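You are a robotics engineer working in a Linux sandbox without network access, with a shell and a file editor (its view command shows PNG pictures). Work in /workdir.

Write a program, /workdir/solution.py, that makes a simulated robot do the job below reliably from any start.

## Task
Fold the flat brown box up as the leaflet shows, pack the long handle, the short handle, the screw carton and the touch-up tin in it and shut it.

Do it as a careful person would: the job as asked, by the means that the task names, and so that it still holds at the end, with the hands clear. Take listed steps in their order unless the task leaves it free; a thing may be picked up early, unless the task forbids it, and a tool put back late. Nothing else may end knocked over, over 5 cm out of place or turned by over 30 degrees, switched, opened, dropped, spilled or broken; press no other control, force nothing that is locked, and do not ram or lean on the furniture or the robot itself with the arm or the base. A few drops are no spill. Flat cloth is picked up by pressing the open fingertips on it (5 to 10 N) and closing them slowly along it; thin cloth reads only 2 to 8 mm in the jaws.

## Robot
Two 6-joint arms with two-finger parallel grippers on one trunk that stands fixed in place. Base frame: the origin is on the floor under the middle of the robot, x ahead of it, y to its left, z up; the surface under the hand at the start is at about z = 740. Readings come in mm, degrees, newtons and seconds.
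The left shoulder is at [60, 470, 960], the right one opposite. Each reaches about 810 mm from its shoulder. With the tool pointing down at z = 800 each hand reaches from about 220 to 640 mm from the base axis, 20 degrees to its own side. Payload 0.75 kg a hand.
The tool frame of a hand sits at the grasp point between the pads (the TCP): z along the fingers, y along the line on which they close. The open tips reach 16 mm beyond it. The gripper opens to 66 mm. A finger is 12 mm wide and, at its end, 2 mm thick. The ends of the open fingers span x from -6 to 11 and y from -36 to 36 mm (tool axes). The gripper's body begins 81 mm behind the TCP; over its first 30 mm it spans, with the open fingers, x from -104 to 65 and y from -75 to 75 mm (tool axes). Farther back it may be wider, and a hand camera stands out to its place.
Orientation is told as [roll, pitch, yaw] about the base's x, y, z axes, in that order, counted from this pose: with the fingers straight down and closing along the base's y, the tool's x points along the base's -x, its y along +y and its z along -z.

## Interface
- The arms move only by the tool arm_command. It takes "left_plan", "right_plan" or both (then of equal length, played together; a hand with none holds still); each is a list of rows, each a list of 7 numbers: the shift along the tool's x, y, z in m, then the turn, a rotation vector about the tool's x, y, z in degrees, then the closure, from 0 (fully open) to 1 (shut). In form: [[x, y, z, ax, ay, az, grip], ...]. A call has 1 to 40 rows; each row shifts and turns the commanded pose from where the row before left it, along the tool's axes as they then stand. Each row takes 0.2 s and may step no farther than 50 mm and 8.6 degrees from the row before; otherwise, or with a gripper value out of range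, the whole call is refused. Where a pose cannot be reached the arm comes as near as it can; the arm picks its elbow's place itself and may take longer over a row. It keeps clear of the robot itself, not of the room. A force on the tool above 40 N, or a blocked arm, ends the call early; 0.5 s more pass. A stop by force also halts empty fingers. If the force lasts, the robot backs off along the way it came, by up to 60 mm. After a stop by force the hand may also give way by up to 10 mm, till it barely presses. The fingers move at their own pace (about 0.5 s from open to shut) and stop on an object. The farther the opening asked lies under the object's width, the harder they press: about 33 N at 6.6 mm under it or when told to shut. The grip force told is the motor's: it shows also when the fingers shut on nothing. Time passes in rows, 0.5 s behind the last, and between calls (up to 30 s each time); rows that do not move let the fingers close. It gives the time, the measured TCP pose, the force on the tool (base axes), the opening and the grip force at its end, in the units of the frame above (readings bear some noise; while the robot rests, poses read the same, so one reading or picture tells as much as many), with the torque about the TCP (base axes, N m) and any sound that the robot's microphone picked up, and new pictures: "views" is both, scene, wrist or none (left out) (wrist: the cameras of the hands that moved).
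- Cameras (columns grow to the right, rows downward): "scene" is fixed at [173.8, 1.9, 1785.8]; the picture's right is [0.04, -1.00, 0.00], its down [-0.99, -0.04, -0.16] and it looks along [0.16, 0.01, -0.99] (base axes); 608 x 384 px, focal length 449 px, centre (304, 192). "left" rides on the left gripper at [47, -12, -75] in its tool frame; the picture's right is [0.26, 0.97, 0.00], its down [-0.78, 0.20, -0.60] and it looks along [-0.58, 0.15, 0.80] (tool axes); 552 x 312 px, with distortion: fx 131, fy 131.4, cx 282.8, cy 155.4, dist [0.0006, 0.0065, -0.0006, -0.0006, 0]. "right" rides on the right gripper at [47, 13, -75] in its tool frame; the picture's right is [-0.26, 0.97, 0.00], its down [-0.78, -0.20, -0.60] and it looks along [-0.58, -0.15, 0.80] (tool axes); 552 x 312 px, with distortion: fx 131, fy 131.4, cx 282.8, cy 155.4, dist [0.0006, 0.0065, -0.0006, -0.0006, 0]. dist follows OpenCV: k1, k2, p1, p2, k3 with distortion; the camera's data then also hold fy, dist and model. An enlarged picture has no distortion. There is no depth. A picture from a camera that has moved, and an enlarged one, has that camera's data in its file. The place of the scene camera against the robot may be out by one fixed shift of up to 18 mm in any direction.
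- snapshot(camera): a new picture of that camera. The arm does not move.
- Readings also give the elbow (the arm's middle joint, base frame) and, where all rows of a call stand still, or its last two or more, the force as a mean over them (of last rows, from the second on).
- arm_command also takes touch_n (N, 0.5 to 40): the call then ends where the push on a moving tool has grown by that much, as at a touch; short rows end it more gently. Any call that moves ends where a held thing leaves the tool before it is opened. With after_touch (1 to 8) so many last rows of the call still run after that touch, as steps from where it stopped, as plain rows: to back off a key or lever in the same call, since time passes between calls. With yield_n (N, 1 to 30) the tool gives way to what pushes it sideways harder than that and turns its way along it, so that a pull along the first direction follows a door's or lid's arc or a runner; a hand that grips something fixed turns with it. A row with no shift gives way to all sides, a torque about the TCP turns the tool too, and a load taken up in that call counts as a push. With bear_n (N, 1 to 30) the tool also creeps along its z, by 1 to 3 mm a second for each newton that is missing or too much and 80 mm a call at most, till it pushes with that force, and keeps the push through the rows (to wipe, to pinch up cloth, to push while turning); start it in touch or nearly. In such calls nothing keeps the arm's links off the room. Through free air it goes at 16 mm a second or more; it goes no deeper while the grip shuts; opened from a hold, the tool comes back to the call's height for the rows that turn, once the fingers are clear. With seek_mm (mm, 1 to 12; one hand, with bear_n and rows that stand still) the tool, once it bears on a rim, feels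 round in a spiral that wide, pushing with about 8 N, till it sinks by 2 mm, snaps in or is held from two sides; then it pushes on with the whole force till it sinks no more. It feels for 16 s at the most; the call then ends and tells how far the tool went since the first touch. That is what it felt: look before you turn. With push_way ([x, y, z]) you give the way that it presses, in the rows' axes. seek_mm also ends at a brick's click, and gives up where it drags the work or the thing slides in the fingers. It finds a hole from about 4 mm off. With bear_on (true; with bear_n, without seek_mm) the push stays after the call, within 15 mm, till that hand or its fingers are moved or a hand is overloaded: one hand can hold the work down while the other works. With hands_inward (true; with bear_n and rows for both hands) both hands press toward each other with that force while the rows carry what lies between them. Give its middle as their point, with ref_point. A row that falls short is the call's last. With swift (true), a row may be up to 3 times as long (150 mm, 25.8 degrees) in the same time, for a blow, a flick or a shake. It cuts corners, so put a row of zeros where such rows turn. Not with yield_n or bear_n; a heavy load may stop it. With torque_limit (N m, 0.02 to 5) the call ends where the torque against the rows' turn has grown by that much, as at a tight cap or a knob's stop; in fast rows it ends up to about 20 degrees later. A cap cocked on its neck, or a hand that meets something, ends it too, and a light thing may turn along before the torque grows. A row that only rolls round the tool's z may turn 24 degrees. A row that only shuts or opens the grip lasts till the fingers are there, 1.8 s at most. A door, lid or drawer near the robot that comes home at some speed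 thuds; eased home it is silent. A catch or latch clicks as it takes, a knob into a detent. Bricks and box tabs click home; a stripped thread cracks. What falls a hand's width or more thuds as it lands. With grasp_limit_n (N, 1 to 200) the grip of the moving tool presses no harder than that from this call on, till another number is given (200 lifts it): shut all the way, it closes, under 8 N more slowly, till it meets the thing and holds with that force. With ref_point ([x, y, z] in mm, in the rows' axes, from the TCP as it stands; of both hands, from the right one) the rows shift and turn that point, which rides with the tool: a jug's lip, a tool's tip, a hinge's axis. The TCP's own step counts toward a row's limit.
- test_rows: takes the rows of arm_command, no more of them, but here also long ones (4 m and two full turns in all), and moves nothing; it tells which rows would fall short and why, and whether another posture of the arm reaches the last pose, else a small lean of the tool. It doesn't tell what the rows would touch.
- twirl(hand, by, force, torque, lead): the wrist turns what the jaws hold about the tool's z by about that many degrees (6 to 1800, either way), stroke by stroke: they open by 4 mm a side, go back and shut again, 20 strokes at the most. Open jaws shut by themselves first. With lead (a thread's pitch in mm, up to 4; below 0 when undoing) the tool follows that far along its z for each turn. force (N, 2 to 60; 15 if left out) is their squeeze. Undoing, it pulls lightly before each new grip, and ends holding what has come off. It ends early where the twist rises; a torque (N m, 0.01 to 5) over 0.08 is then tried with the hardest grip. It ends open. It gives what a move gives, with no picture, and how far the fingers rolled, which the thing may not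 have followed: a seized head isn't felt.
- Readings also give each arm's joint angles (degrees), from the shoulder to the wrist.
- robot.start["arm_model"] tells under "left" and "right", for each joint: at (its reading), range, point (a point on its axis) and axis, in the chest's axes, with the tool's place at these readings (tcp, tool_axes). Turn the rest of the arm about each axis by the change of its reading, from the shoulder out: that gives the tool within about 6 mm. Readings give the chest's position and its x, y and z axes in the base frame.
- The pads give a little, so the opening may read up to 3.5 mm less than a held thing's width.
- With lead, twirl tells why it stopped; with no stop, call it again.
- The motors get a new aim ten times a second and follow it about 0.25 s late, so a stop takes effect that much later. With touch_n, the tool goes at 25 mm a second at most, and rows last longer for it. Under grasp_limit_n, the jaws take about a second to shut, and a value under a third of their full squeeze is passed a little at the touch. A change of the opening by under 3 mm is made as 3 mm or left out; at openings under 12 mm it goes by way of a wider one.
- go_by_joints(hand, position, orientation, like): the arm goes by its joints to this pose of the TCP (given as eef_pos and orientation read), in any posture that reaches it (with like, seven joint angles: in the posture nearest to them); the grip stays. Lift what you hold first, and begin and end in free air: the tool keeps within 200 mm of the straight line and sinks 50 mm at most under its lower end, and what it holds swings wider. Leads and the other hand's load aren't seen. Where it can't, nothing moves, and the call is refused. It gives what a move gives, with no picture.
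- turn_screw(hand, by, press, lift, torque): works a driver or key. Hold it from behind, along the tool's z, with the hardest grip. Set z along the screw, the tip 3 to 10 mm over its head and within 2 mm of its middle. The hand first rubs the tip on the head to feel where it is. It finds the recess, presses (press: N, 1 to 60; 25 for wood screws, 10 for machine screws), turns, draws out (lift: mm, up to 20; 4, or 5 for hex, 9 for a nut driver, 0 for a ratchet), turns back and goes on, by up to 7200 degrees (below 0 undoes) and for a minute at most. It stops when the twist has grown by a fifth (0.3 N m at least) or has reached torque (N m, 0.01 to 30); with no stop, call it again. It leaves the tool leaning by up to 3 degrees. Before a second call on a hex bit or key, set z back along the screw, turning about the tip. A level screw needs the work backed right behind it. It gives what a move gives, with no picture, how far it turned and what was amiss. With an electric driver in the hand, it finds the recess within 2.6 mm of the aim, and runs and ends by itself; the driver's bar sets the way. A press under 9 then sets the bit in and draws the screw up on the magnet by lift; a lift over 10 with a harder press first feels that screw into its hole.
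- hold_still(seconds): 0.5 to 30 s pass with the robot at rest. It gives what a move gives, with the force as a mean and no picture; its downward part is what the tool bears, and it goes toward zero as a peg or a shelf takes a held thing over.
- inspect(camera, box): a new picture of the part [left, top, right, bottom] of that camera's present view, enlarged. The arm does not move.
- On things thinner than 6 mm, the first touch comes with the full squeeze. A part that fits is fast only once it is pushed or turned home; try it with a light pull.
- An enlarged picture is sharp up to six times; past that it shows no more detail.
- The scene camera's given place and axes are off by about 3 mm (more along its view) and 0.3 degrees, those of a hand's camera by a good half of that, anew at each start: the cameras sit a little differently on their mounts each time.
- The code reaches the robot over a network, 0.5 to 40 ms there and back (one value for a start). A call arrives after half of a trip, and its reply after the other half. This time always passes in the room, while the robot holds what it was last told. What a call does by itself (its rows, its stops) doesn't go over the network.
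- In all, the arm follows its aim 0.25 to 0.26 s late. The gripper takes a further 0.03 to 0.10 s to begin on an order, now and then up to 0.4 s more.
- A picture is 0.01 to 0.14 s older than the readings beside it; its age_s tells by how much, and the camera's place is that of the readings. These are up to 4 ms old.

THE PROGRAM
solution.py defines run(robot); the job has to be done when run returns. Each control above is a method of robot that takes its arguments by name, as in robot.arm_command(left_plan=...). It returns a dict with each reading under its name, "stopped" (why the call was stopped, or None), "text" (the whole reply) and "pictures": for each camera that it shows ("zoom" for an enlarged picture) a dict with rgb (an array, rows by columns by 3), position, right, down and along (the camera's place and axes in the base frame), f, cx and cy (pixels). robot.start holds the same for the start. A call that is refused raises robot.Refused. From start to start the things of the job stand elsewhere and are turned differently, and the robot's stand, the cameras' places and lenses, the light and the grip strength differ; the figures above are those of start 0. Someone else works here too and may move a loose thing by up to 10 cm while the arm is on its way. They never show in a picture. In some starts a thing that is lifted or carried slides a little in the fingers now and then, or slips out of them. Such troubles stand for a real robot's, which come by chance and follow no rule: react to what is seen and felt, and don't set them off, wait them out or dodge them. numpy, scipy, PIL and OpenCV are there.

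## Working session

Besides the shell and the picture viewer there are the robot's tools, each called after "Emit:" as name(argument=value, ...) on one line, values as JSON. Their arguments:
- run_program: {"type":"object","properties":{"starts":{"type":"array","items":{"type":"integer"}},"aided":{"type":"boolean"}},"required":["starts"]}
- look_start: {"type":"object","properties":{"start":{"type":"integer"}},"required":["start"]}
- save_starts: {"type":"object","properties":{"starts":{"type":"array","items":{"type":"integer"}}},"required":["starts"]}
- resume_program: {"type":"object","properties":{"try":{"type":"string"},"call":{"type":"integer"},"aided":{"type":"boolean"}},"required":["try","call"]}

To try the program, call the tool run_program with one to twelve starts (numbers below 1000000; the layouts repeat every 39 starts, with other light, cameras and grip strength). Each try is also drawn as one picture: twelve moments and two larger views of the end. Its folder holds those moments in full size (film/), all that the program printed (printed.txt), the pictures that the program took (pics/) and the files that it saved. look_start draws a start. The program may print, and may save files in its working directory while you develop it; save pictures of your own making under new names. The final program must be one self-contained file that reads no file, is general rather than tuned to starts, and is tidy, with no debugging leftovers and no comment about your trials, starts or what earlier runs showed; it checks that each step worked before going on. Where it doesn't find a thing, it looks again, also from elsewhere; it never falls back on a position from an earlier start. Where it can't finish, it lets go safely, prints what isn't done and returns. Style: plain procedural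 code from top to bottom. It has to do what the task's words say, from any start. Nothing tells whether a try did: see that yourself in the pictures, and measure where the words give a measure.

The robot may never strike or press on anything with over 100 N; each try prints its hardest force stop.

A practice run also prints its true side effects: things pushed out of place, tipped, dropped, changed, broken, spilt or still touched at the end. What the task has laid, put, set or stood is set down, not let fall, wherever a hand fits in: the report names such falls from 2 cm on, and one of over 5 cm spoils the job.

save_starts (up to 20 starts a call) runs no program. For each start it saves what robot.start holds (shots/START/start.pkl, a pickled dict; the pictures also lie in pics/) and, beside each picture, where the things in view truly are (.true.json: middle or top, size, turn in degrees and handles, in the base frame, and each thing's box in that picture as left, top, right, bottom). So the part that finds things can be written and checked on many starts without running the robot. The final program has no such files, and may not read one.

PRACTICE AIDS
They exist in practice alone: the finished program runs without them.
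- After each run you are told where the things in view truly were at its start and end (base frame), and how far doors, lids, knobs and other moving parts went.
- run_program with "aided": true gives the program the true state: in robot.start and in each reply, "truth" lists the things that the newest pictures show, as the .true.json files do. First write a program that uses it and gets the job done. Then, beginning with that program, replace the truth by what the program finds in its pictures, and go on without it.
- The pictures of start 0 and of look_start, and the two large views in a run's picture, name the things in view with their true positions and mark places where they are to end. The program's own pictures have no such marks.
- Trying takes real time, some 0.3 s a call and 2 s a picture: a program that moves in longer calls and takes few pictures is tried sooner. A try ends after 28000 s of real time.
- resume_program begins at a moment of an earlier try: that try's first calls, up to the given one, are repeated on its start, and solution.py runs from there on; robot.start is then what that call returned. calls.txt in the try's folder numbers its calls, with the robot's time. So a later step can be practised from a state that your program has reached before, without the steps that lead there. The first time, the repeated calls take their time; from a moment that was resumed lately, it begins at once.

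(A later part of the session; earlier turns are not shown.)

```bash
cd /workdir; cat dev/kin.py
```

```text
import numpy as np, cv2, pickle, sys, time
sys.path.insert(0,'/workdir/dev')
from model0 import *
from scipy.optimize import least_squares
np.set_printoptions(suppress=True,linewidth=170)
R0=np.diag([-1.,1.,-1.])
def ori(rpy): return Rot.from_euler('xyz',rpy,degrees=True).as_matrix()@R0
def rpy(R): return Rot.from_matrix(R@R0).as_euler('xyz',degrees=True)
def rx(a): return rv([a,0,0])
def ry(a): return rv([0,a,0])
def rz(a): return rv([0,0,a])
CT=ry(-90)@R0
SG={'left':-1,'right':1}
LO=np.array([-175,-104,2,-175,-105,-175.]);HI=np.array([175,70,178,175,126,175.])
def fk(h,q):
    s=SG[h]; A=rz(s*q[0]); B=A@ry(q[1]+q[2]-90); R=B@rx(s*q[3])@ry(q[4])@rx(s*q[5])@CT
    return np.array([60,-s*470,960.])+A@ry(q[1])@[59.55,0,300]+300*B[:,0]+199.7*R[:,2],R
def ik(h,p,R,near=None):
    s=SG[h]
    w=p-199.7*R[:,2]-[60,-s*470,960]
    a=np.arctan2(w[1],w[0]); r=np.hypot(w[0],w[1]); d=np.hypot(r,w[2]); L1=np.hypot(59.55,300)
    if d>L1+299.5: return None
    e=np.arctan2(w[2],r); A=np.arccos((L1**2+d*d-300**2)/(2*L1*d)); B=np.arccos((300**2+d*d-L1**2)/(2*300*d))
    q2=np.degrees(np.arctan2(300,59.55)-e-A); pit=np.degrees(B-e)
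    M=(rz(np.degrees(a))@ry(pit)).T@R@CT.T
    q5=np.degrees(np.arccos(np.clip(M[0,0],-1,1))); q4=np.degrees(np.arctan2(M[1,0],-M[2,0])); q6=np.degrees(np.arctan2(M[0,1],M[0,2]))
    return np.array([s*np.degrees(a),q2,pit+90-q2,s*q4,q5,s*q6])
FR=np.array([.15,1.15,.55,.25,.2,.25])
LOG=[];S={}
def note(r,tag=''):
    if 'left_eef_pos' in r: S['r']=r
    LOG.append((tag,r,{h:dict(S[h]) for h in SG if h in S}))
    return r
def qread(h,r=None):
    r=r or S['r']; return ik(h,np.array(r[h+'_eef_pos']),ori(r[h+'_orientation']))
def where(h): return fk(h,qread(h)+S[h]['off'])
def init(robot):
    S['robot']=robot; S['r']=robot.start; S['v2']=1
    for h in SG:
        q=qread(h); S[h]=dict(cmd=fk(h,q),q=q,lag=np.zeros(6),bias=np.zeros(6),off=np.zeros(6),mount=np.zeros(3),g=0.)
    note(robot.start,'start')
def aim(h): return fk(h,S[h]['q']+S[h]['off'])
def interp(p0,Ra,p1,Rb,step,turn):
    w=vec(Rb@Ra.T); n=max(1,int(np.ceil(max(np.linalg.norm(p1-p0)/step,np.linalg.norm(w)/turn))))
    return [(p0+(p1-p0)*k/n,rv(w*k/n)@Ra) for k in range(1,n+1)]
def slack(q):
    a=np.radians(q[1]); g=(59.55*np.cos(a)+300*np.sin(a)+180*np.sin(np.radians(q[1]+q[2]))+50*fk('right',np.r_[0,q[1:]])[1][0,2])/400
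    return np.array([.19,.48+.7*g,.45,.2,.22,.2]),np.array([-.09,-1.5*g,-.2,.28,-.23,-.08])
def mkrows(h,qs,gs,comp=1.,Fs=None):
    A=S[h]; rows=[]
    for i,(q,g) in enumerate(zip(qs,gs)):
        fr,sag=slack(q); F=A.get('F',np.zeros(3)) if Fs is None else Fs[i]
        dq=np.degrees(jac(h,q)[:3].T@F/KP) if F.any() else np.zeros(6)
        if comp: A['lag']=np.clip(A['lag']+3*(q-A['q'])+1.5*(dq-A.get('dq',0)),-fr,fr)
        A.update(q=q,F=F,dq=dq,g=g)
        p,R=fk(h,q+dq+A['lag']+sag-A['bias'])
        for p1,R1 in interp(*A['cmd'],p,R,49,8.4):
            p0,Ra=A['cmd']; rows.append([float(x) for x in [*(Ra.T@(p1-p0)/1000),*vec(Ra.T@R1),g]]); A['cmd']=(p1,R1)
    return rows
def learn(h,k=.5):
    A=S[h]; A['bias']=A['bias']+.25*k*(qread(h)-A['q'])*(abs(A['lag'])>.9*slack(A['q'])[0])
def path(h,way,step=25,turn=6,comp=1,free=False,tag='',show=True,**kw):
    A=S[h]; p0,Ra=aim(h); g0=A['g']; F0=A.get('F',np.zeros(3)); qs=[];gs=[];Fs=[]
    for w in way:
        w=list(w)+[None]*3
        p,R,g,F=np.array(w[0],float),Ra if w[1] is None else w[1],g0 if w[2] is None else w[2],np.zeros(3) if w[3] is None else S['Rb']@w[3]
        n=max(len(interp(p0,Ra,p,R,step,turn)),int(np.linalg.norm(F-F0)/5))
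        for k in range(1,n+1):
            a=p0+(p-p0)*k/n; q=ik(h,a,rv(vec(R@Ra.T)*k/n)@Ra)
            if q is None or ((q-A['off']<LO+1)|(q-A['off']>HI-1)).any(): dump(); raise RuntimeError(f'unreachable {tag} {a} {q}')
            qs.append(q-A['off']);gs.append(g0+(g-g0)*k/n);Fs.append(F0+(F-F0)*k/n)
        p0,Ra,g0,F0=p,R,g,F
    rows=mkrows(h,qs,gs,comp,Fs)
    for i in range(0,len(rows),40):
        r=note(S['robot'].arm_command(**{h+'_plan':rows[i:i+40]},**kw),tag)
        if r['stopped'] or 'out of reach' in r['text']: rebase(h,r); show=True; break
    if free: learn(h,.4)
    if show: report(h,tag)
    return r
def fmt(v,n=1): return '['+' '.join(f'{x:.{n}f}' for x in v)+']'
def report(h,tag):
    r=S['r'];p,R=where(h);pa,Ra=aim(h); old=dict(S.get('ang',{})); truth(r,False)
    extra=[l for l in r['text'].split('\n') if not l.startswith(('clock','left_','right_','chest','left joints','right joints','stops so'))]
    ch=' '.join(f'{k}={v:.1f}' for k,v in S['ang'].items() if abs(v-S.setdefault('shown',{}).get(k,0))>.25 and not S['shown'].update({k:v}))
    c=[t['centre']+[t['yaw'],t['tilt']] for t in r.get('truth',[]) if t['name']=='flat brown box']
    if c and ('c0' not in S or abs(np.array(c[0])-S['c0']).max()>1): S['c0']=np.array(c[0]); ch+=' box'+fmt(c[0],0)
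    print(f"{len(LOG)-1+S.get('n0',0)} {tag} {h[0]} tip{fmt(tipat(h,S[h].get('fin',0)))} e{fmt(p-pa)} F{fmt(r[h+'_ft_force'],0)} o{fmt(r[[k for k in SG if k!=h][0]+'_ft_force'],0)} g{r[h+'_finger_gap']:.1f}/{r[h+'_grasp_force']:.0f} M{fmt(r[h+'_torque'],1)}",ch,*extra)
def tobox(p): return S['Rb'].T@(p-S['pb']) if 'Rb' in S else p
def W(p): return S['Rb']@np.array(p,float)+S['pb']
def move(h,p,R=None,g=None,F=None,**kw): return path(h,[(p,R,g,F)],**kw)
def settle(h,tol=1.,n=3,tag='settle'):
    A=S[h]
    for i in range(n):
        e=A['q']-qread(h)
        if np.linalg.norm(where(h)[0]-aim(h)[0])<tol: break
        big=abs(e)>[.05,.08,.08,.3,.25,.5]
        same=e*A['lag']>0
        A['bias']=A['bias']-np.where(big,np.where(same,.8*e,.3*e),0)
        A['lag']=np.where(big,np.sign(e)*FR*np.where(same,1,.85),A['lag'])
        note(S['robot'].arm_command(**{h+'_plan':mkrows(h,[A['q']],[A['g']],0)}),tag)
    report(h,tag+str(i))
def sync(h,p,R):
    q=ik(h,np.array(p,float),R)-S[h]['off']; p,R=fk(h,q)
    S[h].update(q=q,cmd=(p,R),lag=np.zeros(6),F=np.zeros(3),dq=0)
    note(S['robot'].go_by_joints(hand=h,position=[float(x) for x in p],orientation=[float(x) for x in rpy(R)],like=[float(x) for x in np.insert(q,2,0)]),'sync'); report(h,'sync')
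def tcp(R,tip,finger=0,gap=66): return W(tip)-R@[3,finger*gap/2,16]
def tipat(h,finger=0):
    p,R=where(h); return tobox(p+R@[3,finger*S['r'][h+'_finger_gap']/2,16])
def zoom(P,half,cam='scene'):
    pic=S['scene']
    d=np.array(P)-pic['position']; z=d@pic['along']
    u=pic['cx']+pic['f']*(d@pic['right'])/z; v=pic['cy']+pic['f']*(d@pic['down'])/z
    H,Wd=pic['rgb'].shape[:2]
    hw=half*pic['f']/z*Wd/H; hh=half*pic['f']/z
    r=S['robot'].inspect(camera=cam,box=[int(round(x)) for x in [max(0,u-hw),max(0,v-hh),min(Wd,u+hw),min(H,v+hh)]])
    LOG.append(('zoom',r,None)); truth(r,False)
    return r
NM={'left side':'sideL','right side':'sideR','front wall':'front','wall top':'top','inner wall':'inner','back wall':'back','lid':'lid','lid flap':'flap','left front ear':'fearL','right front ear':'fearR','left back ear':'bearL','right back ear':'bearR','left lid wing':'wingL','right lid wing':'wingR'}
def truth(r,show=True):
    a={NM[t['name'][15:]]:t['now'] for t in r.get('truth',[]) if t['name'][15:] in NM}
    b=[(t['centre'],t['yaw'],t['tilt']) for t in r.get('truth',[]) if t['name']=='flat brown box']
    S.setdefault('ang',{}).update(a)
    if show: print('    truth',*b,' '.join(f'{k}={v:.0f}' for k,v in sorted(a.items()) if abs(v)>.5),'| 0:',','.join(k for k,v in sorted(a.items()) if abs(v)<=.5))
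    return a
def dump():
    if not S.get('dry'): pickle.dump(LOG,open('log.pkl','wb'))
def save(name):
    if not S.get('dry'): pickle.dump({k:v for k,v in S.items() if k not in('robot','r')},open(name+'.pkl','wb')); print('saved',name,'at call',len(LOG)-1+S.get('n0',0))
def load(robot,f,n0=0):
    S.update(pickle.load(open(f,'rb'))); S['robot']=robot; S['n0']=n0; note(robot.start,'start')
    if not S.get('v2'): S['left']['bias']*=0; S['right']['bias']*=0; S['v2']=1
def tool(z,y):
    z=np.array(z,float);z/=np.linalg.norm(z);y=np.array(y,float);y-=z*(y@z);y/=np.linalg.norm(y)
    return S['Rb']@np.array([np.cross(y,z),y,z]).T
def radial(h,p,yaw,out,side=0):
    a=np.degrees(np.arctan2(p[1]+SG[h]*470,p[0]-60))
    return rz(a)@rv([side,-out,0])@rz(yaw-a)@R0
def calibrate(h,views):
    import cal1
    obs=[]
    for p,yaw,tx,ty in views:
        r=move(h,p,radial(h,p,yaw,tx,ty),views='wrist',tag='cal',show=False,free=True)
        pic=r['pictures'][h]; Rc,pc=campose(pic); q=qread(h); pt,Rt=fk(h,q)
        obs.append((pic,q,Rt.T@Rc,Rt.T@(pc-pt)))
    if S.get('dry'): return
    import tips
    rz_=S['robot'].inspect(camera=h,box=[200,90,366,184]); LOG.append(('zoom',rz_,None)); m=tips.fitmount(h,S['r'],rz_['pictures']['zoom']); print('mount',m)
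    x=np.zeros(9);Rb,pb=S['Rb'],S['pb']
    def cam(x,o):
        p,R=fk(h,o[1]+x[:6]); return Rb.T@R@o[2],Rb.T@(p+R@(o[3]+x[6:9])-pb)
    for it in range(3):
        F=[(o,cal1.fit(o[0],*cam(x,o),**({'rngs':(6,4,3)} if it else {}))) for o in obs]; F=[(o,f) for o,f in F if f and f[2]>80]
        def res(x):
            r=[]
            for o,f in F:
                R,p=cam(x,o); r+=[*((p-f[1])/(f[4][:3].max()*.5+.3)),*(vec(R@f[0].T)/(f[4][3:].max()*.5+.1))]
            return np.r_[r,x[:6]/3,(x[6:]-m[0])/.5]
        x=least_squares(res,x,loss='soft_l1').x
    print(h,len(F),'off',x.round(2),'res',res(x).std().round(2))
    S[h]['off']=x[:6];S[h]['mount']=x[6:9]
def fullcal(robot):
    import cal1
    init(robot); S['scene']=robot.start['pictures']['scene']
    sync('left',[300,380,1000],R0); sync('right',[330,-380,1000],R0); note(robot.snapshot(camera='scene'))
    S['Rb'],S['pb']=cal1.boxtruth(LOG); print('box',vec(S['Rb']),S['pb'])
    for h,s in (('left',1),('right',-1)):
        c=S['pb']+[0,0,0] if s>0 else np.array([360,-40,740.])
        V=[(c+[dx,s*dy,dz],-s*yaw,tx,s*ty) for dx,dy,dz,yaw,tx,ty in [(0,60,130,45,10,0),(20,0,90,-10,25,10),(-30,20,100,100,20,-25),(30,40,80,140,25,20),(-20,-30,70,60,33,0),(-30,80,140,0,-5,5),(0,30,90,90,20,25)]]
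        calibrate(h,V)
        move(h,aim(h)[0]*[1,1,0]+[0,0,950],show=False); move(h,[300,s*330,950],R0,show=False)
    save('cal')
def jac(h,q):
    p,R=fk(h,q); Jm=np.zeros((6,6))
    for j in range(6):
        d=np.zeros(6);d[j]=.01; p2,R2=fk(h,q+d); Jm[:3,j]=(p2-p)/1000/np.radians(.01); Jm[3:,j]=vec(R2@R.T)/.01
    return Jm
KP=np.array([130,180,350,80,200,20.])
def press(h,F,tag='press'): return move(h,aim(h)[0],F=F,tag=tag)
def boxnow(r):
    "dev: box pose from truth pivots"
    if S.get('dry'): return
    ang=truth(r,False); T=poses(S['ang']); A=[];B=[]
    for t in r.get('truth',[]):
        if t['name']=='flat brown box': A.append([0,0]);B.append(t['centre'][:2])
        n=NM.get(t['name'][15:])
        if n:
            piv={'fearL':(-125.35,-88.5),'fearR':(125.35,-88.5),'bearL':(-125.35,88.5),'bearR':(125.35,88.5),'wingL':(-97,225.6),'wingR':(97,225.6)}.get(n,PANELS[n][1])
            R,p=T[PANELS[n][0]]; A.append((R@[*piv,1.5]+p)[:2]); B.append(t['pivot'][:2])
    if len(A)<4: print('   few truth'); return
    A=np.array(A,float);B=np.array(B);a=A-A.mean(0);b=B-B.mean(0)
    yaw=np.degrees(np.arctan2((a[:,0]*b[:,1]-a[:,1]*b[:,0]).sum(),(a*b).sum())); R=rv([0,0,yaw])
    S['Rb'],S['pb']=R,np.r_[B.mean(0)-R[:2,:2]@A.mean(0),740.]; print('   box',S['pb'].round(1),round(yaw,2),'res',abs(b-a@R[:2,:2].T).max().round(1))
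def still(h,n=2,g=None,tag='still',**kw):
    A=S[h]; g=A['g'] if g is None else g
    r=note(S['robot'].arm_command(**{h+'_plan':mkrows(h,[A['q']]*n,[g]*n,0)},**kw),tag); report(h,tag); return r
def quiet():
    if not S.get('dry'): sys.stdout=open('out.txt','w',buffering=1)
def angs(r=None):
    truth(r or S['r'],False); return S['ang']
def rebase(h,r):
    for k in SG:
        A=S[k]; q=qread(k)
        if 'now the measured' in r['text']: A.update(q=q,cmd=fk(k,q+slack(q)[1]-A['bias']),lag=np.zeros(6),F=np.zeros(3),dq=0)
        elif k==h: A.update(q=q,cmd=fk(k,q+A['lag']+slack(q)[1]-A['bias']))
def cs(a): return np.cos(np.radians(a)),np.sin(np.radians(a))
def both(ways,step=25,turn=6,tag='',show=True,**kw):
    "ways: hand -> list of (p,R,g,F), equal lengths"
    cur={h:(*aim(h),S[h]['g'],S[h].get('F',np.zeros(3))) for h in ways}; rows={h:[] for h in ways}
    for ws in zip(*ways.values()):
        new={}
        for h,w in zip(ways,ws):
            w=list(w)+[None]*4; c=cur[h]
            new[h]=(c[0] if w[0] is None else np.array(w[0],float),c[1] if w[1] is None else w[1],c[2] if w[2] is None else w[2],np.zeros(3) if w[3] is None else S['Rb']@w[3])
        n=max(max(len(interp(*cur[h][:2],*new[h][:2],step,turn)),int(np.linalg.norm(new[h][3]-cur[h][3])/5)) for h in ways)
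        for k in range(1,n+1):
            t=k/n
            for h in ways:
                (p0,Ra,g0,F0),(p,R,g,F)=cur[h],new[h]; a=p0+(p-p0)*t; q=ik(h,a,rv(vec(R@Ra.T)*t)@Ra); A=S[h]
                if q is None or ((q-A['off']<LO+1)|(q-A['off']>HI-1)).any(): dump(); raise RuntimeError(f'unreachable {h} {tag} {a} {q}')
                rows[h]+=mkrows(h,[q-A['off']],[g0+(g-g0)*t],1,[F0+(F-F0)*t])
            m=max(map(len,rows.values()))
            for h in ways: rows[h]+=[[0.]*6+[rows[h][-1][6]]]*(m-len(rows[h]))
        cur=new
    for i in range(0,m,40):
        r=note(S['robot'].arm_command(**{h+'_plan':rows[h][i:i+40] for h in ways},**kw),tag)
        if r['stopped'] or 'out of reach' in r['text']:
            for h in ways: rebase(h,r)
            show=show or 'held thing' not in (r['stopped'] or ''); break
    if show:
        for h in ways: report(h,tag)
    return r
def corner(R,finger,gap):
    "lowest corner of a finger's pad, tool frame"
    return np.array([np.interp(R[2,0],[-.05,.05],[8,-2]),finger*gap/2,16])
def at(R,tip,finger=0,gap=66): return W(tip)-R@corner(R,finger,gap)
def tipat(h,finger=0):
    p,R=where(h); return tobox(p+R@corner(R,finger,S['r'][h+'_finger_gap']))
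def brot(v): return S['Rb']@rv(v)@S['Rb'].T
def lean(h,beta):
    "closing along u, camera toward own shoulder; +y finger is at -u for the right hand"
    s=SG[h]; return brot([s*beta,0,0])@tool([0,0,-1],[-s,0,0])
def resync(hs=SG,tol=6):
    for h in hs:
        A=S[h]; q=qread(h); e=np.linalg.norm(fk(h,q)[0]-fk(h,A['q'])[0])
        if e>tol: print('resync',h,round(e)); A.update(q=q,cmd=fk(h,q+A['lag']+slack(q)[1]-A['bias']))
```

```bash
cd /workdir; cat dev/steps.py; cat solution.py
```

```text
from kin import *
side={'left':1,'right':-1}
def line(t,*names):
    a=angs(); r=S['r']
    print(t,*[a.get(k) for k in names],*[f"| {fmt(tobox(where(h)[0]),0)} e{fmt(tobox(where(h)[0])-tobox(aim(h)[0]),0)} {fmt(r[h+'_ft_force'],0)} g{r[h+'_finger_gap']:.0f}" for h in SG],(r['stopped'] or '')[:60],*[l for l in r['text'].split('\n') if 'sound' in l or 'heard' in l or 'click' in l])
def look(c=(0,100,20),half=260):
    boxnow(zoom(W(c),half))
    if not S.get('dry'): print('   ',' '.join(f'{k}={v:.0f}' for k,v in S['ang'].items() if abs(v)>1.5))
def go(ways,step=25,turn=6,**kw): return both(ways,step=step,turn=turn,show=False,**kw)
def Rt(h,phi,beta=28): return brot([0,-side[h]*phi,0])@lean(h,beta)
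def Rv(h,tilt,back=0):
    "closing along v, camera toward the robot, body tilted toward own side"
    return brot([SG[h]*tilt,0,0])@brot([0,-back,0])@tool([0,0,-1],[0,1,0])
def grip(gap): return 1-gap/66
def err(h): return tobox(where(h)[0])-tobox(aim(h)[0])
def pair(H,L,v,names,beta=28):
    def PB(B,dz,F=None): R=Rt(B,0,beta); return at(R,[side[B]*(H+8.5),v,3+dz],0,0),R,1,F
    def T(h,a,du=0,dz=0,n=0):
        R=Rt(h,np.interp(a,[90,150],[2,-20]),beta); c,s=cs(a); o=np.interp(a,[18,45,90],[8,8,12]); r=L-o
        p=[H+L*c+1.5*s,L*s+1.5-1.5*c-o] if a<90 else [H+r*c+1.5*s,r*s+1.5-1.5*c]
        c,k=cs(max(a-90,0))
        return at(R,[side[h]*(p[0]+du),v,max(p[1],5)+dz],1,66),R,0,[-side[h]*n*c,0,-n*k]
    def push(A,anchor):
        n=8
        for a0,a in ((16,40),(40,65),(65,100),(100,140),(140,178)):
            B=[h for h in SG if h!=A][0]; c,s=cs(max(a-90,0))
            r=go({A:[T(A,b,n=n) for b in np.linspace(a0,a,6)],B:[anchor(n*cs(max(b-90,0))[0]) for b in np.linspace(a0,a,6)]},step=4)
            e=err(A)@[side[A]*c,0,s]; line(f'{a} n={n:.0f} e={e:.1f}',*names); n=np.clip(n+.6*e,3,14)
        go({A:[T(A,180,n=10)]*12,B:[anchor(0)]*12}); line('flat',*names)
        go({A:[T(A,b) for b in np.linspace(165,85,6)],B:[anchor(0)]*6},step=8); line('rel',*names)
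    A,B='left','right'; N=7
    def PA(th,du=0,dz=0,n=0):
        R=Rt(A,-5+th*.45); c,s=cs(th); D=2*H+L+du
        return at(R,[-H+D*c+1.5*s,v,1.5+D*s-1.5*c+dz],1,66),R,0,[-n*(c+2*s/N),0,n*(2*c/N-s)]
    go({A:[PA(0,5,70),PA(0,5,8)],B:[PB(B,70),PB(B,8)]},step=15)
    go({A:[PA(0,5),(*PA(0,5)[:3],[0,0,-3]),(*PA(0)[:3],[-N,0,-2])],B:[PB(B,0),PB(B,0,[0,0,-16]),PB(B,0,[N*.7,0,-16])]},step=3); line('in',*names)
    Ts=[*np.linspace(0,51,15)[1:],*[51]*10]
    go({A:[PA(t,n=N) for t in Ts],B:[PB(B,0,[N*.7,0,-16]) for t in Ts]},step=10); line(51,*names)
    Ts=np.linspace(50,25,7)[1:]
    go({A:[PA(t,n=np.interp(t,[25,50],[1,N])) for t in Ts]+[PA(25,15)]*2+[PA(10,15,30)],B:[PB(B,0,[np.interp(t,[25,50],[0,N*.7]),0,-np.interp(t,[25,50],[8,16])]) for t in Ts]+[PB(B,0,[0,0,-6]),PB(B,10),PB(B,50)]},step=15)
    look()
    A,B='right','left'
    go({A:[T(A,16,9,50),T(A,16,9,8)],B:[PB(B,60),PB(B,8)]},step=15)
    go({A:[T(A,16,9),T(A,16,9),T(A,16,2)],B:[PB(B,0),PB(B,0,[0,0,-16]),PB(B,0,[0,0,-16])]},step=3); line('in',*names)
    push(A,lambda n:PB(B,0,[-.6*n,0,-16]))
    def G(th,F=None):
        c,s=cs(th); R=Rt(A,2,beta); return at(R,[H-2*H*c,v,1.5+2*H*s+18],0,0),R,1,F
    go({A:[G(0)],B:[PB(B,0,[0,0,-16])]},step=4); line('grip',*names)
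    Ts=[*np.linspace(0,56,12)[1:]]
    go({A:[G(t) for t in Ts+[56]*10],B:[PB(B,0,[0,0,-16])]*21},step=12); line('up',*names)
    go({A:[G(t) for t in Ts[-2::-1]]+[G(0),G(0,[0,0,-8])],B:[PB(B,np.interp(t,[0,20],[8,0]),[0,0,-np.interp(t,[15,40],[0,16])]) for t in Ts[-2::-1]]+[PB(B,30),T(B,16,9,50)]},step=12)
    look()
    go({B:[T(B,16,9,8)]},step=10); go({B:[T(B,16,9),T(B,16,2)]},step=3); line('in',*names)
    p,R=aim(A); push(B,lambda n:(p,R,1,[.8*n,0,-8]))
    go({A:[(p,R,.5),(p+[0,0,60],R,.5)],B:[T(B,85,20),T(B,85,20,60)]},step=10)
    look()
def ears():
    for A,B,e in (('right','left',-1),('left','right',1)):
        for s in (-1,1):
            RB=Rv(B,30); RA=brot([0,5*s,0])@lean(A,24); name=('fear' if e<0 else 'bear')+('L' if s<0 else 'R')
            def hold(dz,P=0): return at(RB,[-s*35,-e*5,3+dz],0,0),RB,1,[0,0,-P]
            def E(a,dz=0,n=0,du=0):
                c,k=cs(a); r=np.interp(a,[80,120],[38,42]); w=np.interp(a,[0,90,130,170],[2,7,8,10])
                p=np.array([s*(102-r*k+w*c+du),e*(88.5+r*c+w*k),np.interp(a,[80,120],[10,30])+dz])
                return W(p)-RA@[3,s*side[A]*33,16],RA,0,[-s*c*n,-e*k*n,0]
            go({A:[E(0,70,du=32),E(0,45,du=32),E(0,du=32)],B:[hold(70),hold(8),hold(3)]},step=15)
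            go({B:[hold(0),hold(0,16)]},step=3)
            for a0,a in ((0,90),(90,162)):
                As=np.linspace(a0,a,9)
                go({A:[E(b,n=2.5*(b>0)) for b in As]},step=6); line(a,name,'side'+name[-1])
            go({A:[E(163,n=2)]*8+[E(b) for b in (150,130,110)]+[E(100,45)]},step=8)
            if e>0:
                R=Rt(A,3,24); G=lambda gap,dz=0:(W([s*102,30,18+dz])-R@[3,0,16],R,grip(gap))
                go({A:[G(56,50),G(56),G(0),G(0),G(0),G(44),G(44,55)]},step=12)
            go({B:[hold(0),hold(70)]},step=15)
            look()
def frontbook():
    A,B='left','right'; RB=Rv(B,30); names=('front','top','inner','back','sideL')
    def PB(dz,P=0): return at(RB,[0,-101,3+dz],0,0),RB,1,[0,0,-P]
    def G(th,gap=0,dz=0):
        R=Rt(A,3,38-.5*th); c,s=cs(th); r,z=130,18
        return W([-104,-91.5+r*c-z*s,1.5+r*s+z*c+dz])-R@[3,0,16],R,grip(gap)
    go({A:[G(0,44,70),G(0,44,35),G(0,44)],B:[PB(70),PB(8),PB(0)]},step=15)
    go({A:[G(0,44),G(0),G(0)],B:[PB(0,16)]*3},step=15); line('grip',*names)
    Ts=[*np.linspace(0,58,12)[1:]]
    go({A:[G(t) for t in Ts+[58]*8],B:[PB(0,16)]*19},step=12); line('up',*names); zoom(W([0,0,80]),200)
    go({A:[G(t) for t in Ts[-2::-1]]+[G(0),G(0,40),G(0,40,70)],B:[PB(np.interp(t,[0,25],[12,0]),np.interp(t,[20,40],[0,16])) for t in Ts[-2::-1]]+[PB(20),PB(60),PB(70)]},step=12)
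    look()
def insist(ways,**kw):
    for i in range(4):
        r=go(ways,**kw)
        if not r['stopped']: break
        ways={h:w[-1:] for h,w in ways.items()}
    return r
def roll(a0=20,u=45,rs=(32,24,24,36,42),ub=-62):
    A,B='right','left'; RB=Rt(B,8,25); names=('front','top','inner','sideL','sideR')
    def hold(dz,P=0,n=0): return at(RB,[-15,45,3+dz],0,0),RB,1,[0,-n,-P]
    def P(v,z,tilt,gap,F=None):
        R=Rv(A,tilt); return W([u,v,z])-R@[3,gap/2,16],R,grip(gap),F
    def up(a,du=0,dz=0,n=0):
        c,s=cs(a); return P(-91.5-100.3*c-1.5*s-2-du,100.3*s+1.5-1.5*c-10+dz,np.interp(a,[20,90],[22,12]),np.interp(a,[55,90],[0,44]),[0,n,0])
    def over(psi):
        r=np.interp(psi,[-90,-50,-15,30,70],rs); n=np.interp(psi,[-90,-50,-15,30],[6,9,9,7])
        c,s=cs(psi); t=np.radians(np.interp(psi,[-90,5],[5,80]))
        v=-91.5+6.3*np.sin(t)+r*c+np.interp(psi,[-90,0,90],[-3.5,0,1.5]); z=49.5+6.3*np.cos(t)-r*s+1.5*c
        return P(v,z,np.interp(psi,[-90,0],[12,0]),np.interp(psi,[-90,-30],[44,34]) if psi<0 else max(34,v+93) if psi<30 else v+93,[0,-n*min(s,0),-n*c])
    go({A:[up(a0,10,60),up(a0,10,10),up(a0,10)],B:[hold(70),hold(8),hold(3)]},step=15)
    go({A:[up(a0,8),up(a0,3)],B:[hold(0),hold(0,16)]},step=3)
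    go({A:[up(a,n=4) for a in np.linspace(a0,90,11)],B:[hold(0,16,2)]*11},step=6); line(90,*names)
    B_=(-90,-40,-15,15,55,90)
    for b0,b in zip(B_,B_[1:]):
        insist({A:[over(a) for a in np.linspace(b0,b,6)],B:[hold(0,18,6*(b<-10))]*6},step=5); line(b,*names)
    p,R=aim(A); insist({A:[(p,R,1)]*5,B:[hold(0,18)]*5}); line('pinch',*names)
    if S['r'][A+'_finger_gap']>11: insist({A:[(p,R,1,[0,0,10])]*5,B:[hold(0,22)]*5}); line('lift',*names)
    insist({A:[(p,R,1)]*3,B:[hold(0,10),hold(0),hold(70)]},step=15); save('pinch')
    ridge(p,R,ub)
def ridge(p,R,ub=-62):
    A,B='right','left'; RL=Rt(B,10,22); names=('front','top','inner','sideL','sideR')
    L=lambda dz,F=0:(at(RL,[ub,-83,53+dz],0,0),RL,1,[0,0,-F])
    insist({A:[(p,R,1)]*2,B:[L(20),L(5)]},step=15); line('over',*names)
    zoom(W([0,-60,30]),130)
    insist({A:[(p,R,1)]*3,B:[L(0),L(0,10),L(0,10)]},step=3,grasp_limit_n=12); line('10',*names)
    for F in (16,22,28,34):
        r=go({A:[(p,R,1,[0,0,-8])]*4,B:[L(0,F)]*4}); line(F,*names)
        if r['stopped'] or 'click' in r['text']: break
    go({B:[L(0),L(30)]}); line('off',*names)
    go({A:[(p,R,1),(p,R,grip(50)),(p,R),(p+[0,0,70],R)]},grasp_limit_n=200); line('open',*names)
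    look()
def testpose(T):
    kw={}
    for h,(p,R) in T.items():
        q=ik(h,p,R)
        if q is None: return 'far'
        p,R=fk(h,q-S[h]['off']); p0,Ra=S[h]['cmd']
        kw[h+'_plan']=[[float(x) for x in [*(Ra.T@(p-p0)/1000),*vec(Ra.T@R),1]]]
    return S['robot'].test_rows(**kw)['text']

def carry(x,y,yaw=0):
    A='right'; R=Rv(A,0); G=lambda gap,dz=0:(W([0,-88,22+dz])-R@[3,0,16],R,grip(gap))
    go({A:[G(44,60),G(44),G(0),G(0),G(0)]},step=15)
    S['Rb'],S['pb']=rz(yaw),np.array([x,y,740.]); R=Rv(A,0)
    go({A:[G(0),G(0),G(44),G(44,60)]},step=12); look()

def U(h,point,phi=0,beta=25,finger=0,gap=0,F=None):
    "closing along u; leans further if needed"
    while True:
        R=brot([0,phi,0])@lean(h,beta); p=at(R,point,finger*side[h],gap)
        if np.linalg.norm(p-199.7*R[:,2]-[60,470*side[h],960])<585 or beta>55: return p,R,grip(gap),F
        beta+=1
def book(s,H,v,vg,names):
    A,B='right','left'
    hold=lambda dz,P=0:U(B,[s*(H+9),v,3+dz],s*4,20,F=[0,0,-P])
    def G(th,gap=0,dz=0):
        c,k=cs(th); r,z=204.5,20
        return U(A,[s*(103-r*c+z*k),vg,r*k+z*c+dz],s*th*.7,25,gap=gap)
    go({A:[G(0,44,70),G(0,44,35),G(0,44)],B:[hold(70),hold(8),hold(0)]},step=15)
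    go({A:[G(0,44),G(0),G(0)],B:[hold(0,8)]*3},step=15); line('grip',*names)
    Ts=[*np.linspace(0,54,12)[1:]]
    go({A:[G(t) for t in Ts+[54]*8],B:[hold(4*cs(t)[1],8) for t in Ts+[54]*8]},step=12); line('up',*names); zoom(W([0,100,80]),260)
    go({A:[G(t) for t in Ts[-2::-1]]+[G(0),G(0,40),G(0,40,70)],B:[hold(np.interp(t,[0,25],[14,3]),np.interp(t,[20,40],[0,8])) for t in Ts[-2::-1]]+[hold(20),hold(60),hold(70)]},step=12)
    look()
def overfold(s,H,L,v,names,a0=16):
    A,B=('right','left') if s<0 else ('left','right')
    def T(a,du=0,dz=0,n=0):
        c,k=cs(a); o=np.interp(a,[18,45,90],[8,8,12]); r=L-o
        p=[H+L*c+1.5*k,L*k+1.5-1.5*c-o] if a<90 else [H+r*c+1.5*k,r*k+1.5-1.5*c]
        c,k=cs(max(a-90,0))
        return U(A,[s*(p[0]+du),v,max(p[1],5)+dz],-s*np.interp(a,[90,150],[2,-20]),28,s,66,[-s*n*c,0,-n*k])
    if s<0: anchor=lambda n=0,dz=0,P=16:U(B,[H+8.5,v,3+dz],0,28,F=[-.6*n,0,-P])
    else: anchor=lambda n=0,dz=0,P=16:U(B,[-H,v,16+dz],2,28,gap=0 if P else 44,F=[.8*n,0,-P/2])
    go({A:[T(a0,9,70),T(a0,9,8)],B:[anchor(0,70,0),anchor(0,8,0)]},step=15)
    go({A:[T(a0,9),T(a0,9),T(a0,2)],B:[anchor(0,0,0),anchor(),anchor()]},step=3); line('in',*names)
    n=8
    for b0,a in ((a0,40),(40,65),(65,100),(100,140),(140,178)):
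        c,k=cs(max(a-90,0)); As=np.linspace(b0,a,6)
        go({A:[T(b,n=n) for b in As],B:[anchor(n*cs(max(b-90,0))[0]) for b in As]},step=4)
        e=err(A)@[s*c,0,k]; line(f'{a} n={n:.0f} e={e:.1f}',*names); n=np.clip(n+.6*e,3,14)
    go({A:[T(180,n=10)]*12,B:[anchor()]*12}); line('flat',*names)
    go({A:[T(b) for b in np.linspace(165,85,6)],B:[anchor()]*6},step=8); line('rel',*names)
    go({A:[T(85,20),T(85,20,60)],B:[anchor(0,0,0),anchor(0,70,0)]},step=10)
    look()
def wings():
    names=('wingL','wingR','lid','back')
    for s in (-1,1):
        book(s,97,225,20,names); overfold(s,97,39.3,200,names); save(f'wing{s}')
def V(h,point,tilt=0,finger=0,gap=0,F=None,back=0):
    "closing along v; tilt>0: body toward +v"
    R=brot([-tilt,0,0])@brot([0,-back,0])@tool([0,0,-1],[0,1,0])
    return W(point)-R@[3,finger*gap/2,16],R,grip(gap),F
def flap():
    A,B='left','right'; names=('flap','lid','back','wingL','wingR')
    def G(th,gap=0,dz=0,F=None):
        c,k=cs(th); return V(B,[0,-93+5*c-20*k,5*k+20*c+dz],-th,0,gap,F)
    def K(th,a,gap=0,out=0,F=None):
        c,k=cs(th*.92); ca,ka=cs(a); r=11+out
        return V(A,[0,-93+404.7*c+r*ca,404.7*k+1.5+r*ka],90-a,0,gap,F)
    go({B:[G(0,44,70),G(0,44),G(0),G(0)]},step=15)
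    go({A:[(W([0,330,200]),Rv(A,30),0),K(16,30,66,60)],B:[G(8),G(16)]},step=20); line('tilt',*names); zoom(W([0,200,60]),260)
    go({A:[K(16,30,66),K(16,30,66),K(16,30),K(16,30),K(16,30)]},step=10); line('grip',*names)
    Ts=np.linspace(16,0,7)[1:]
    go({A:[K(t,75-t*45/16) for t in Ts],B:[G(t) for t in Ts]},step=10); line('down',*names)
    go({A:[K(0,a,F=[0,0,-3]) for a in (90,110,130,130,130,130,130)]}); line('up',*names)
    go({A:[K(0,105),K(0,80),K(0,78,30),K(0,78,30),K(0,78,30,60)],B:[G(0),G(0),G(0),G(0,44),G(0,44,70)]},step=12); line('open',*names)
    look()
def item(name):
    for i in range(len(LOG)-1,-1,-1):
        for t in LOG[i][1].get('truth',[]):
            if t['name']==name: return np.array(t['centre'][:2]),t['yaw']
    return np.array([400,-250.]),0
def over_item(xy,yaw,z,gap,sg,a=0):
    R=rz(yaw+90-90*sg)@ry(a)@R0
    return np.r_[xy,740+z]-R@[3,0,16],R,grip(gap)
def pack():
    A='right'; go({'left':[V('left',[-40,330,200],10)]}); look((0,-150,0),300)
    todo=[(n,0,0,w,off,F,slot) for n,w,off,F,slot in (('long handle',14,13,25,(0,55,0)),('short handle',14,13,25,(-38,3,0)),('touch-up tin',36,0,15,(55,3,0)),('screw carton',34,0,10,(0,-43,0)))]
    yb=vec(S['Rb'])[2]
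    for n,xy,yaw,w,off,F,(u,v,t) in todo:
        xy,yaw=item(n)
        if 'tin' in n: yaw=90
        xy=xy+off*np.array([-cs(yaw)[1],cs(yaw)[0]])
        best=[]
        for sg in (1,-1):
            for flip in (1,-1):
                y2=yb+t+90-90*flip+90*('tin' in n); p2=W([u,v+off*flip,0])[:2]
                q1,q2=ik(A,*over_item(xy,yaw,4,0,sg)[:2]),ik(A,*over_item(p2,y2,60,0,sg)[:2])
                best.append((max(abs(q1[5]),abs(q2[5])),sg,y2,p2))
        _,sg,y2,p2=min(best,key=lambda b:b[0])
        P=lambda z,gap:over_item(xy,yaw,z,gap,sg); Q=lambda z,gap:over_item(p2,y2,z,gap,sg)
        go({A:[P(80,w+22),P(30,w+22)]},turn=8); go({A:[P(4,w+22),P(2,w+22)]},step=8)
        go({A:[P(4,0)]*7},grasp_limit_n=F); line(n)
        r=go({A:[P(75,0),Q(75,0),Q(25,0)]},step=20); line('over')
        if r['stopped']:
            go({A:[(aim(A)[0]+[0,0,50],None,0)]}); look((0,-150,0),300); todo.append((n,0,0,w,off,F,(u,v,t))); continue
        go({A:[Q(7,0),Q(7,0)]},step=5); line('down')
        go({A:[Q(7,w+8)]*3+[Q(80,w+8)]},step=15)
    go({A:[V(A,[0,-100,110],-10,0,44)]},grasp_limit_n=200,turn=8); look()
    for n,*_ in todo: xy,yaw=item(n); print(n,tobox(np.r_[xy,740])[:2].round(),yaw)
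def shut():
    A,B='left','right'; names=('back','lid','flap','wingL','wingR','top')
    def G(gap=0,dz=0,F=None,dv=0): return V(B,[0,-88+dv,22+dz],0,0,gap,F)
    def lidpt(b,l,d,h):
        (cb,sb),(c,s)=cs(b),cs(b+l); return 91.5+48*cb+d*c-h*s,1.5+48*sb+d*s+h*c
    def Wg(t,gap=0,out=0):
        return U(A,[-95,*lidpt(t*.75,t*.25,95,18+out)],5,25-t*.7,gap=gap)
    go({A:[Wg(0,40,70),Wg(0,40),Wg(0,40)],B:[G(44,60),G(44),G(0)]},step=15)
    go({A:[Wg(0)]*6,B:[G(0,0,[0,0,-6])]*6},grasp_limit_n=15); line('grip',*names)
    go({A:[Wg(t) for t in [*np.linspace(0,78,14)[1:],*[78]*5]]},step=12); line('up',*names)
    go({A:[Wg(t) for t in (65,50,38)]+[Wg(36,30)]*2+[Wg(36,30,60)]},step=12,grasp_limit_n=200); line('rel',*names); zoom(W([0,100,60]),260)
    def L(t,h=-1.5,d=148,F=None):
        b=np.interp(t,[0,110,168,180],[0,84,84,90]); return V(A,[0,*lidpt(b,t-b,d,h)],np.interp(t,[20,90,180],[76,42,30]),0,0,F)
    go({A:[V(A,[0,340,220],30),L(22,-12,230),L(22,-12)]},step=20); line('under',*names)
    for a,b in ((25,60),(60,95)):
        go({A:[L(t) for t in np.linspace(a,b,6)]},step=10); line(b,*names)
    go({B:[G(40),G(40),G(40,40),V(B,[0,-130,70],-25,0,40),V(B,[0,-104,12],-35),V(B,[0,-97,12],-35)]},step=15); line('free',*names); save('lid')
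    tuck()
def tuck():
    A,B='left','right'; names=('back','lid','flap','wingL','wingR','top')
    def L(t):
        d=np.interp(t,[95,140],[148,85]); b=min(90,t*.8); (cb,sb),(c,s)=cs(b),cs(t)
        return V(A,[0,91.5+48*cb+d*c+1.5*s,1.5+48*sb+d*s-1.5*c],np.interp(t,[95,150],[42,50]))
    go({A:[L(t) for t in np.linspace(98,150,9)]},step=8); line(150,*names)
    def C(al,a,gap,tilt,n=0,P=0,dz=0):
        c,s=cs(al); return V(B,[0,91.5-(172.2-a)*c+1.5*s,49.5+(172.2-a)*s+1.5*c+dz],tilt,1,gap,[0,n,-P])
    go({B:[V(B,[0,-125,20],-30),V(B,[0,-125,150],-10,0,66),C(32,28,66,-4,dz=22),C(32,28,66,-4,dz=3),C(23,28,66,-4)]},step=12); line('over',*names)
    K=lambda dv,z,n=0:V(A,[0,94+dv,z],25,0,0,[0,-n,0])
    go({A:[V(A,[0,45,125],45),K(14,90),K(14,38),K(2,38),K(0,38)]},step=12); line('backed',*names)
    go({B:[C(18,28,66,-4)]},step=5); line(18,*names)
    n=7
    insist({B:[C(18,46,44,-4,n)]*2,A:[K(0,38,n)]*2},step=3); line('in',*names)
    n=np.clip(n-1.*err(B)[1],2,14)
    insist({B:[C(18,46,44,-4,n)]*3,A:[K(0,38,n)]*3},step=3); line(f'in {n:.1f}',*names)
    insist({B:[C(8,46,44,-14,n,2)]*4,A:[K(0,38,n)]*4},step=3); line(8,*names)
    insist({B:[C(7,46,66,-6,0,3)]*2,A:[K(0,38,1)]*2},step=3); line('out',*names)
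    for F in (3,10,16): insist({B:[C(0,46,66,0,0,F)]*3,A:[K(0,38,3)]*3},step=5); line(F,*names)
    insist({B:[C(0,46,66,0),C(0,46,66,0,dz=15)],A:[K(6,38)]*2},step=5); line('off',*names)
    insist({A:[K(15,90),V(A,[-40,250,200],10)],B:[C(0,46,66,0,dz=70),V(B,[0,-200,150],-10)]}); look()
def seat():
    B='right'; names=('top','inner','front','lid','back','flap'); P=lambda dz,F=0:U(B,[0,-89,52+dz],0,4,F=[0,0,-F])
    go({B:[P(50),P(6)]},turn=8)
    for F in (0,12,18,24):
        r=go({B:[P(0,F)]*5},step=3); line(F,*names)
        if r['stopped']: break
    go({B:[P(0),P(60)]},step=15); line('off',*names)
import sys; sys.path.insert(0,'/workdir/dev')
from steps import *
def run(robot):
    quiet()
    if S.get('dry'): fullcal(robot); carry(390,-50)
    else: load(robot,'/workdir/runs/055_start3/lid.pkl',197)
    tuck()
    robot.hold_still(seconds=30); look()
    dump()
```

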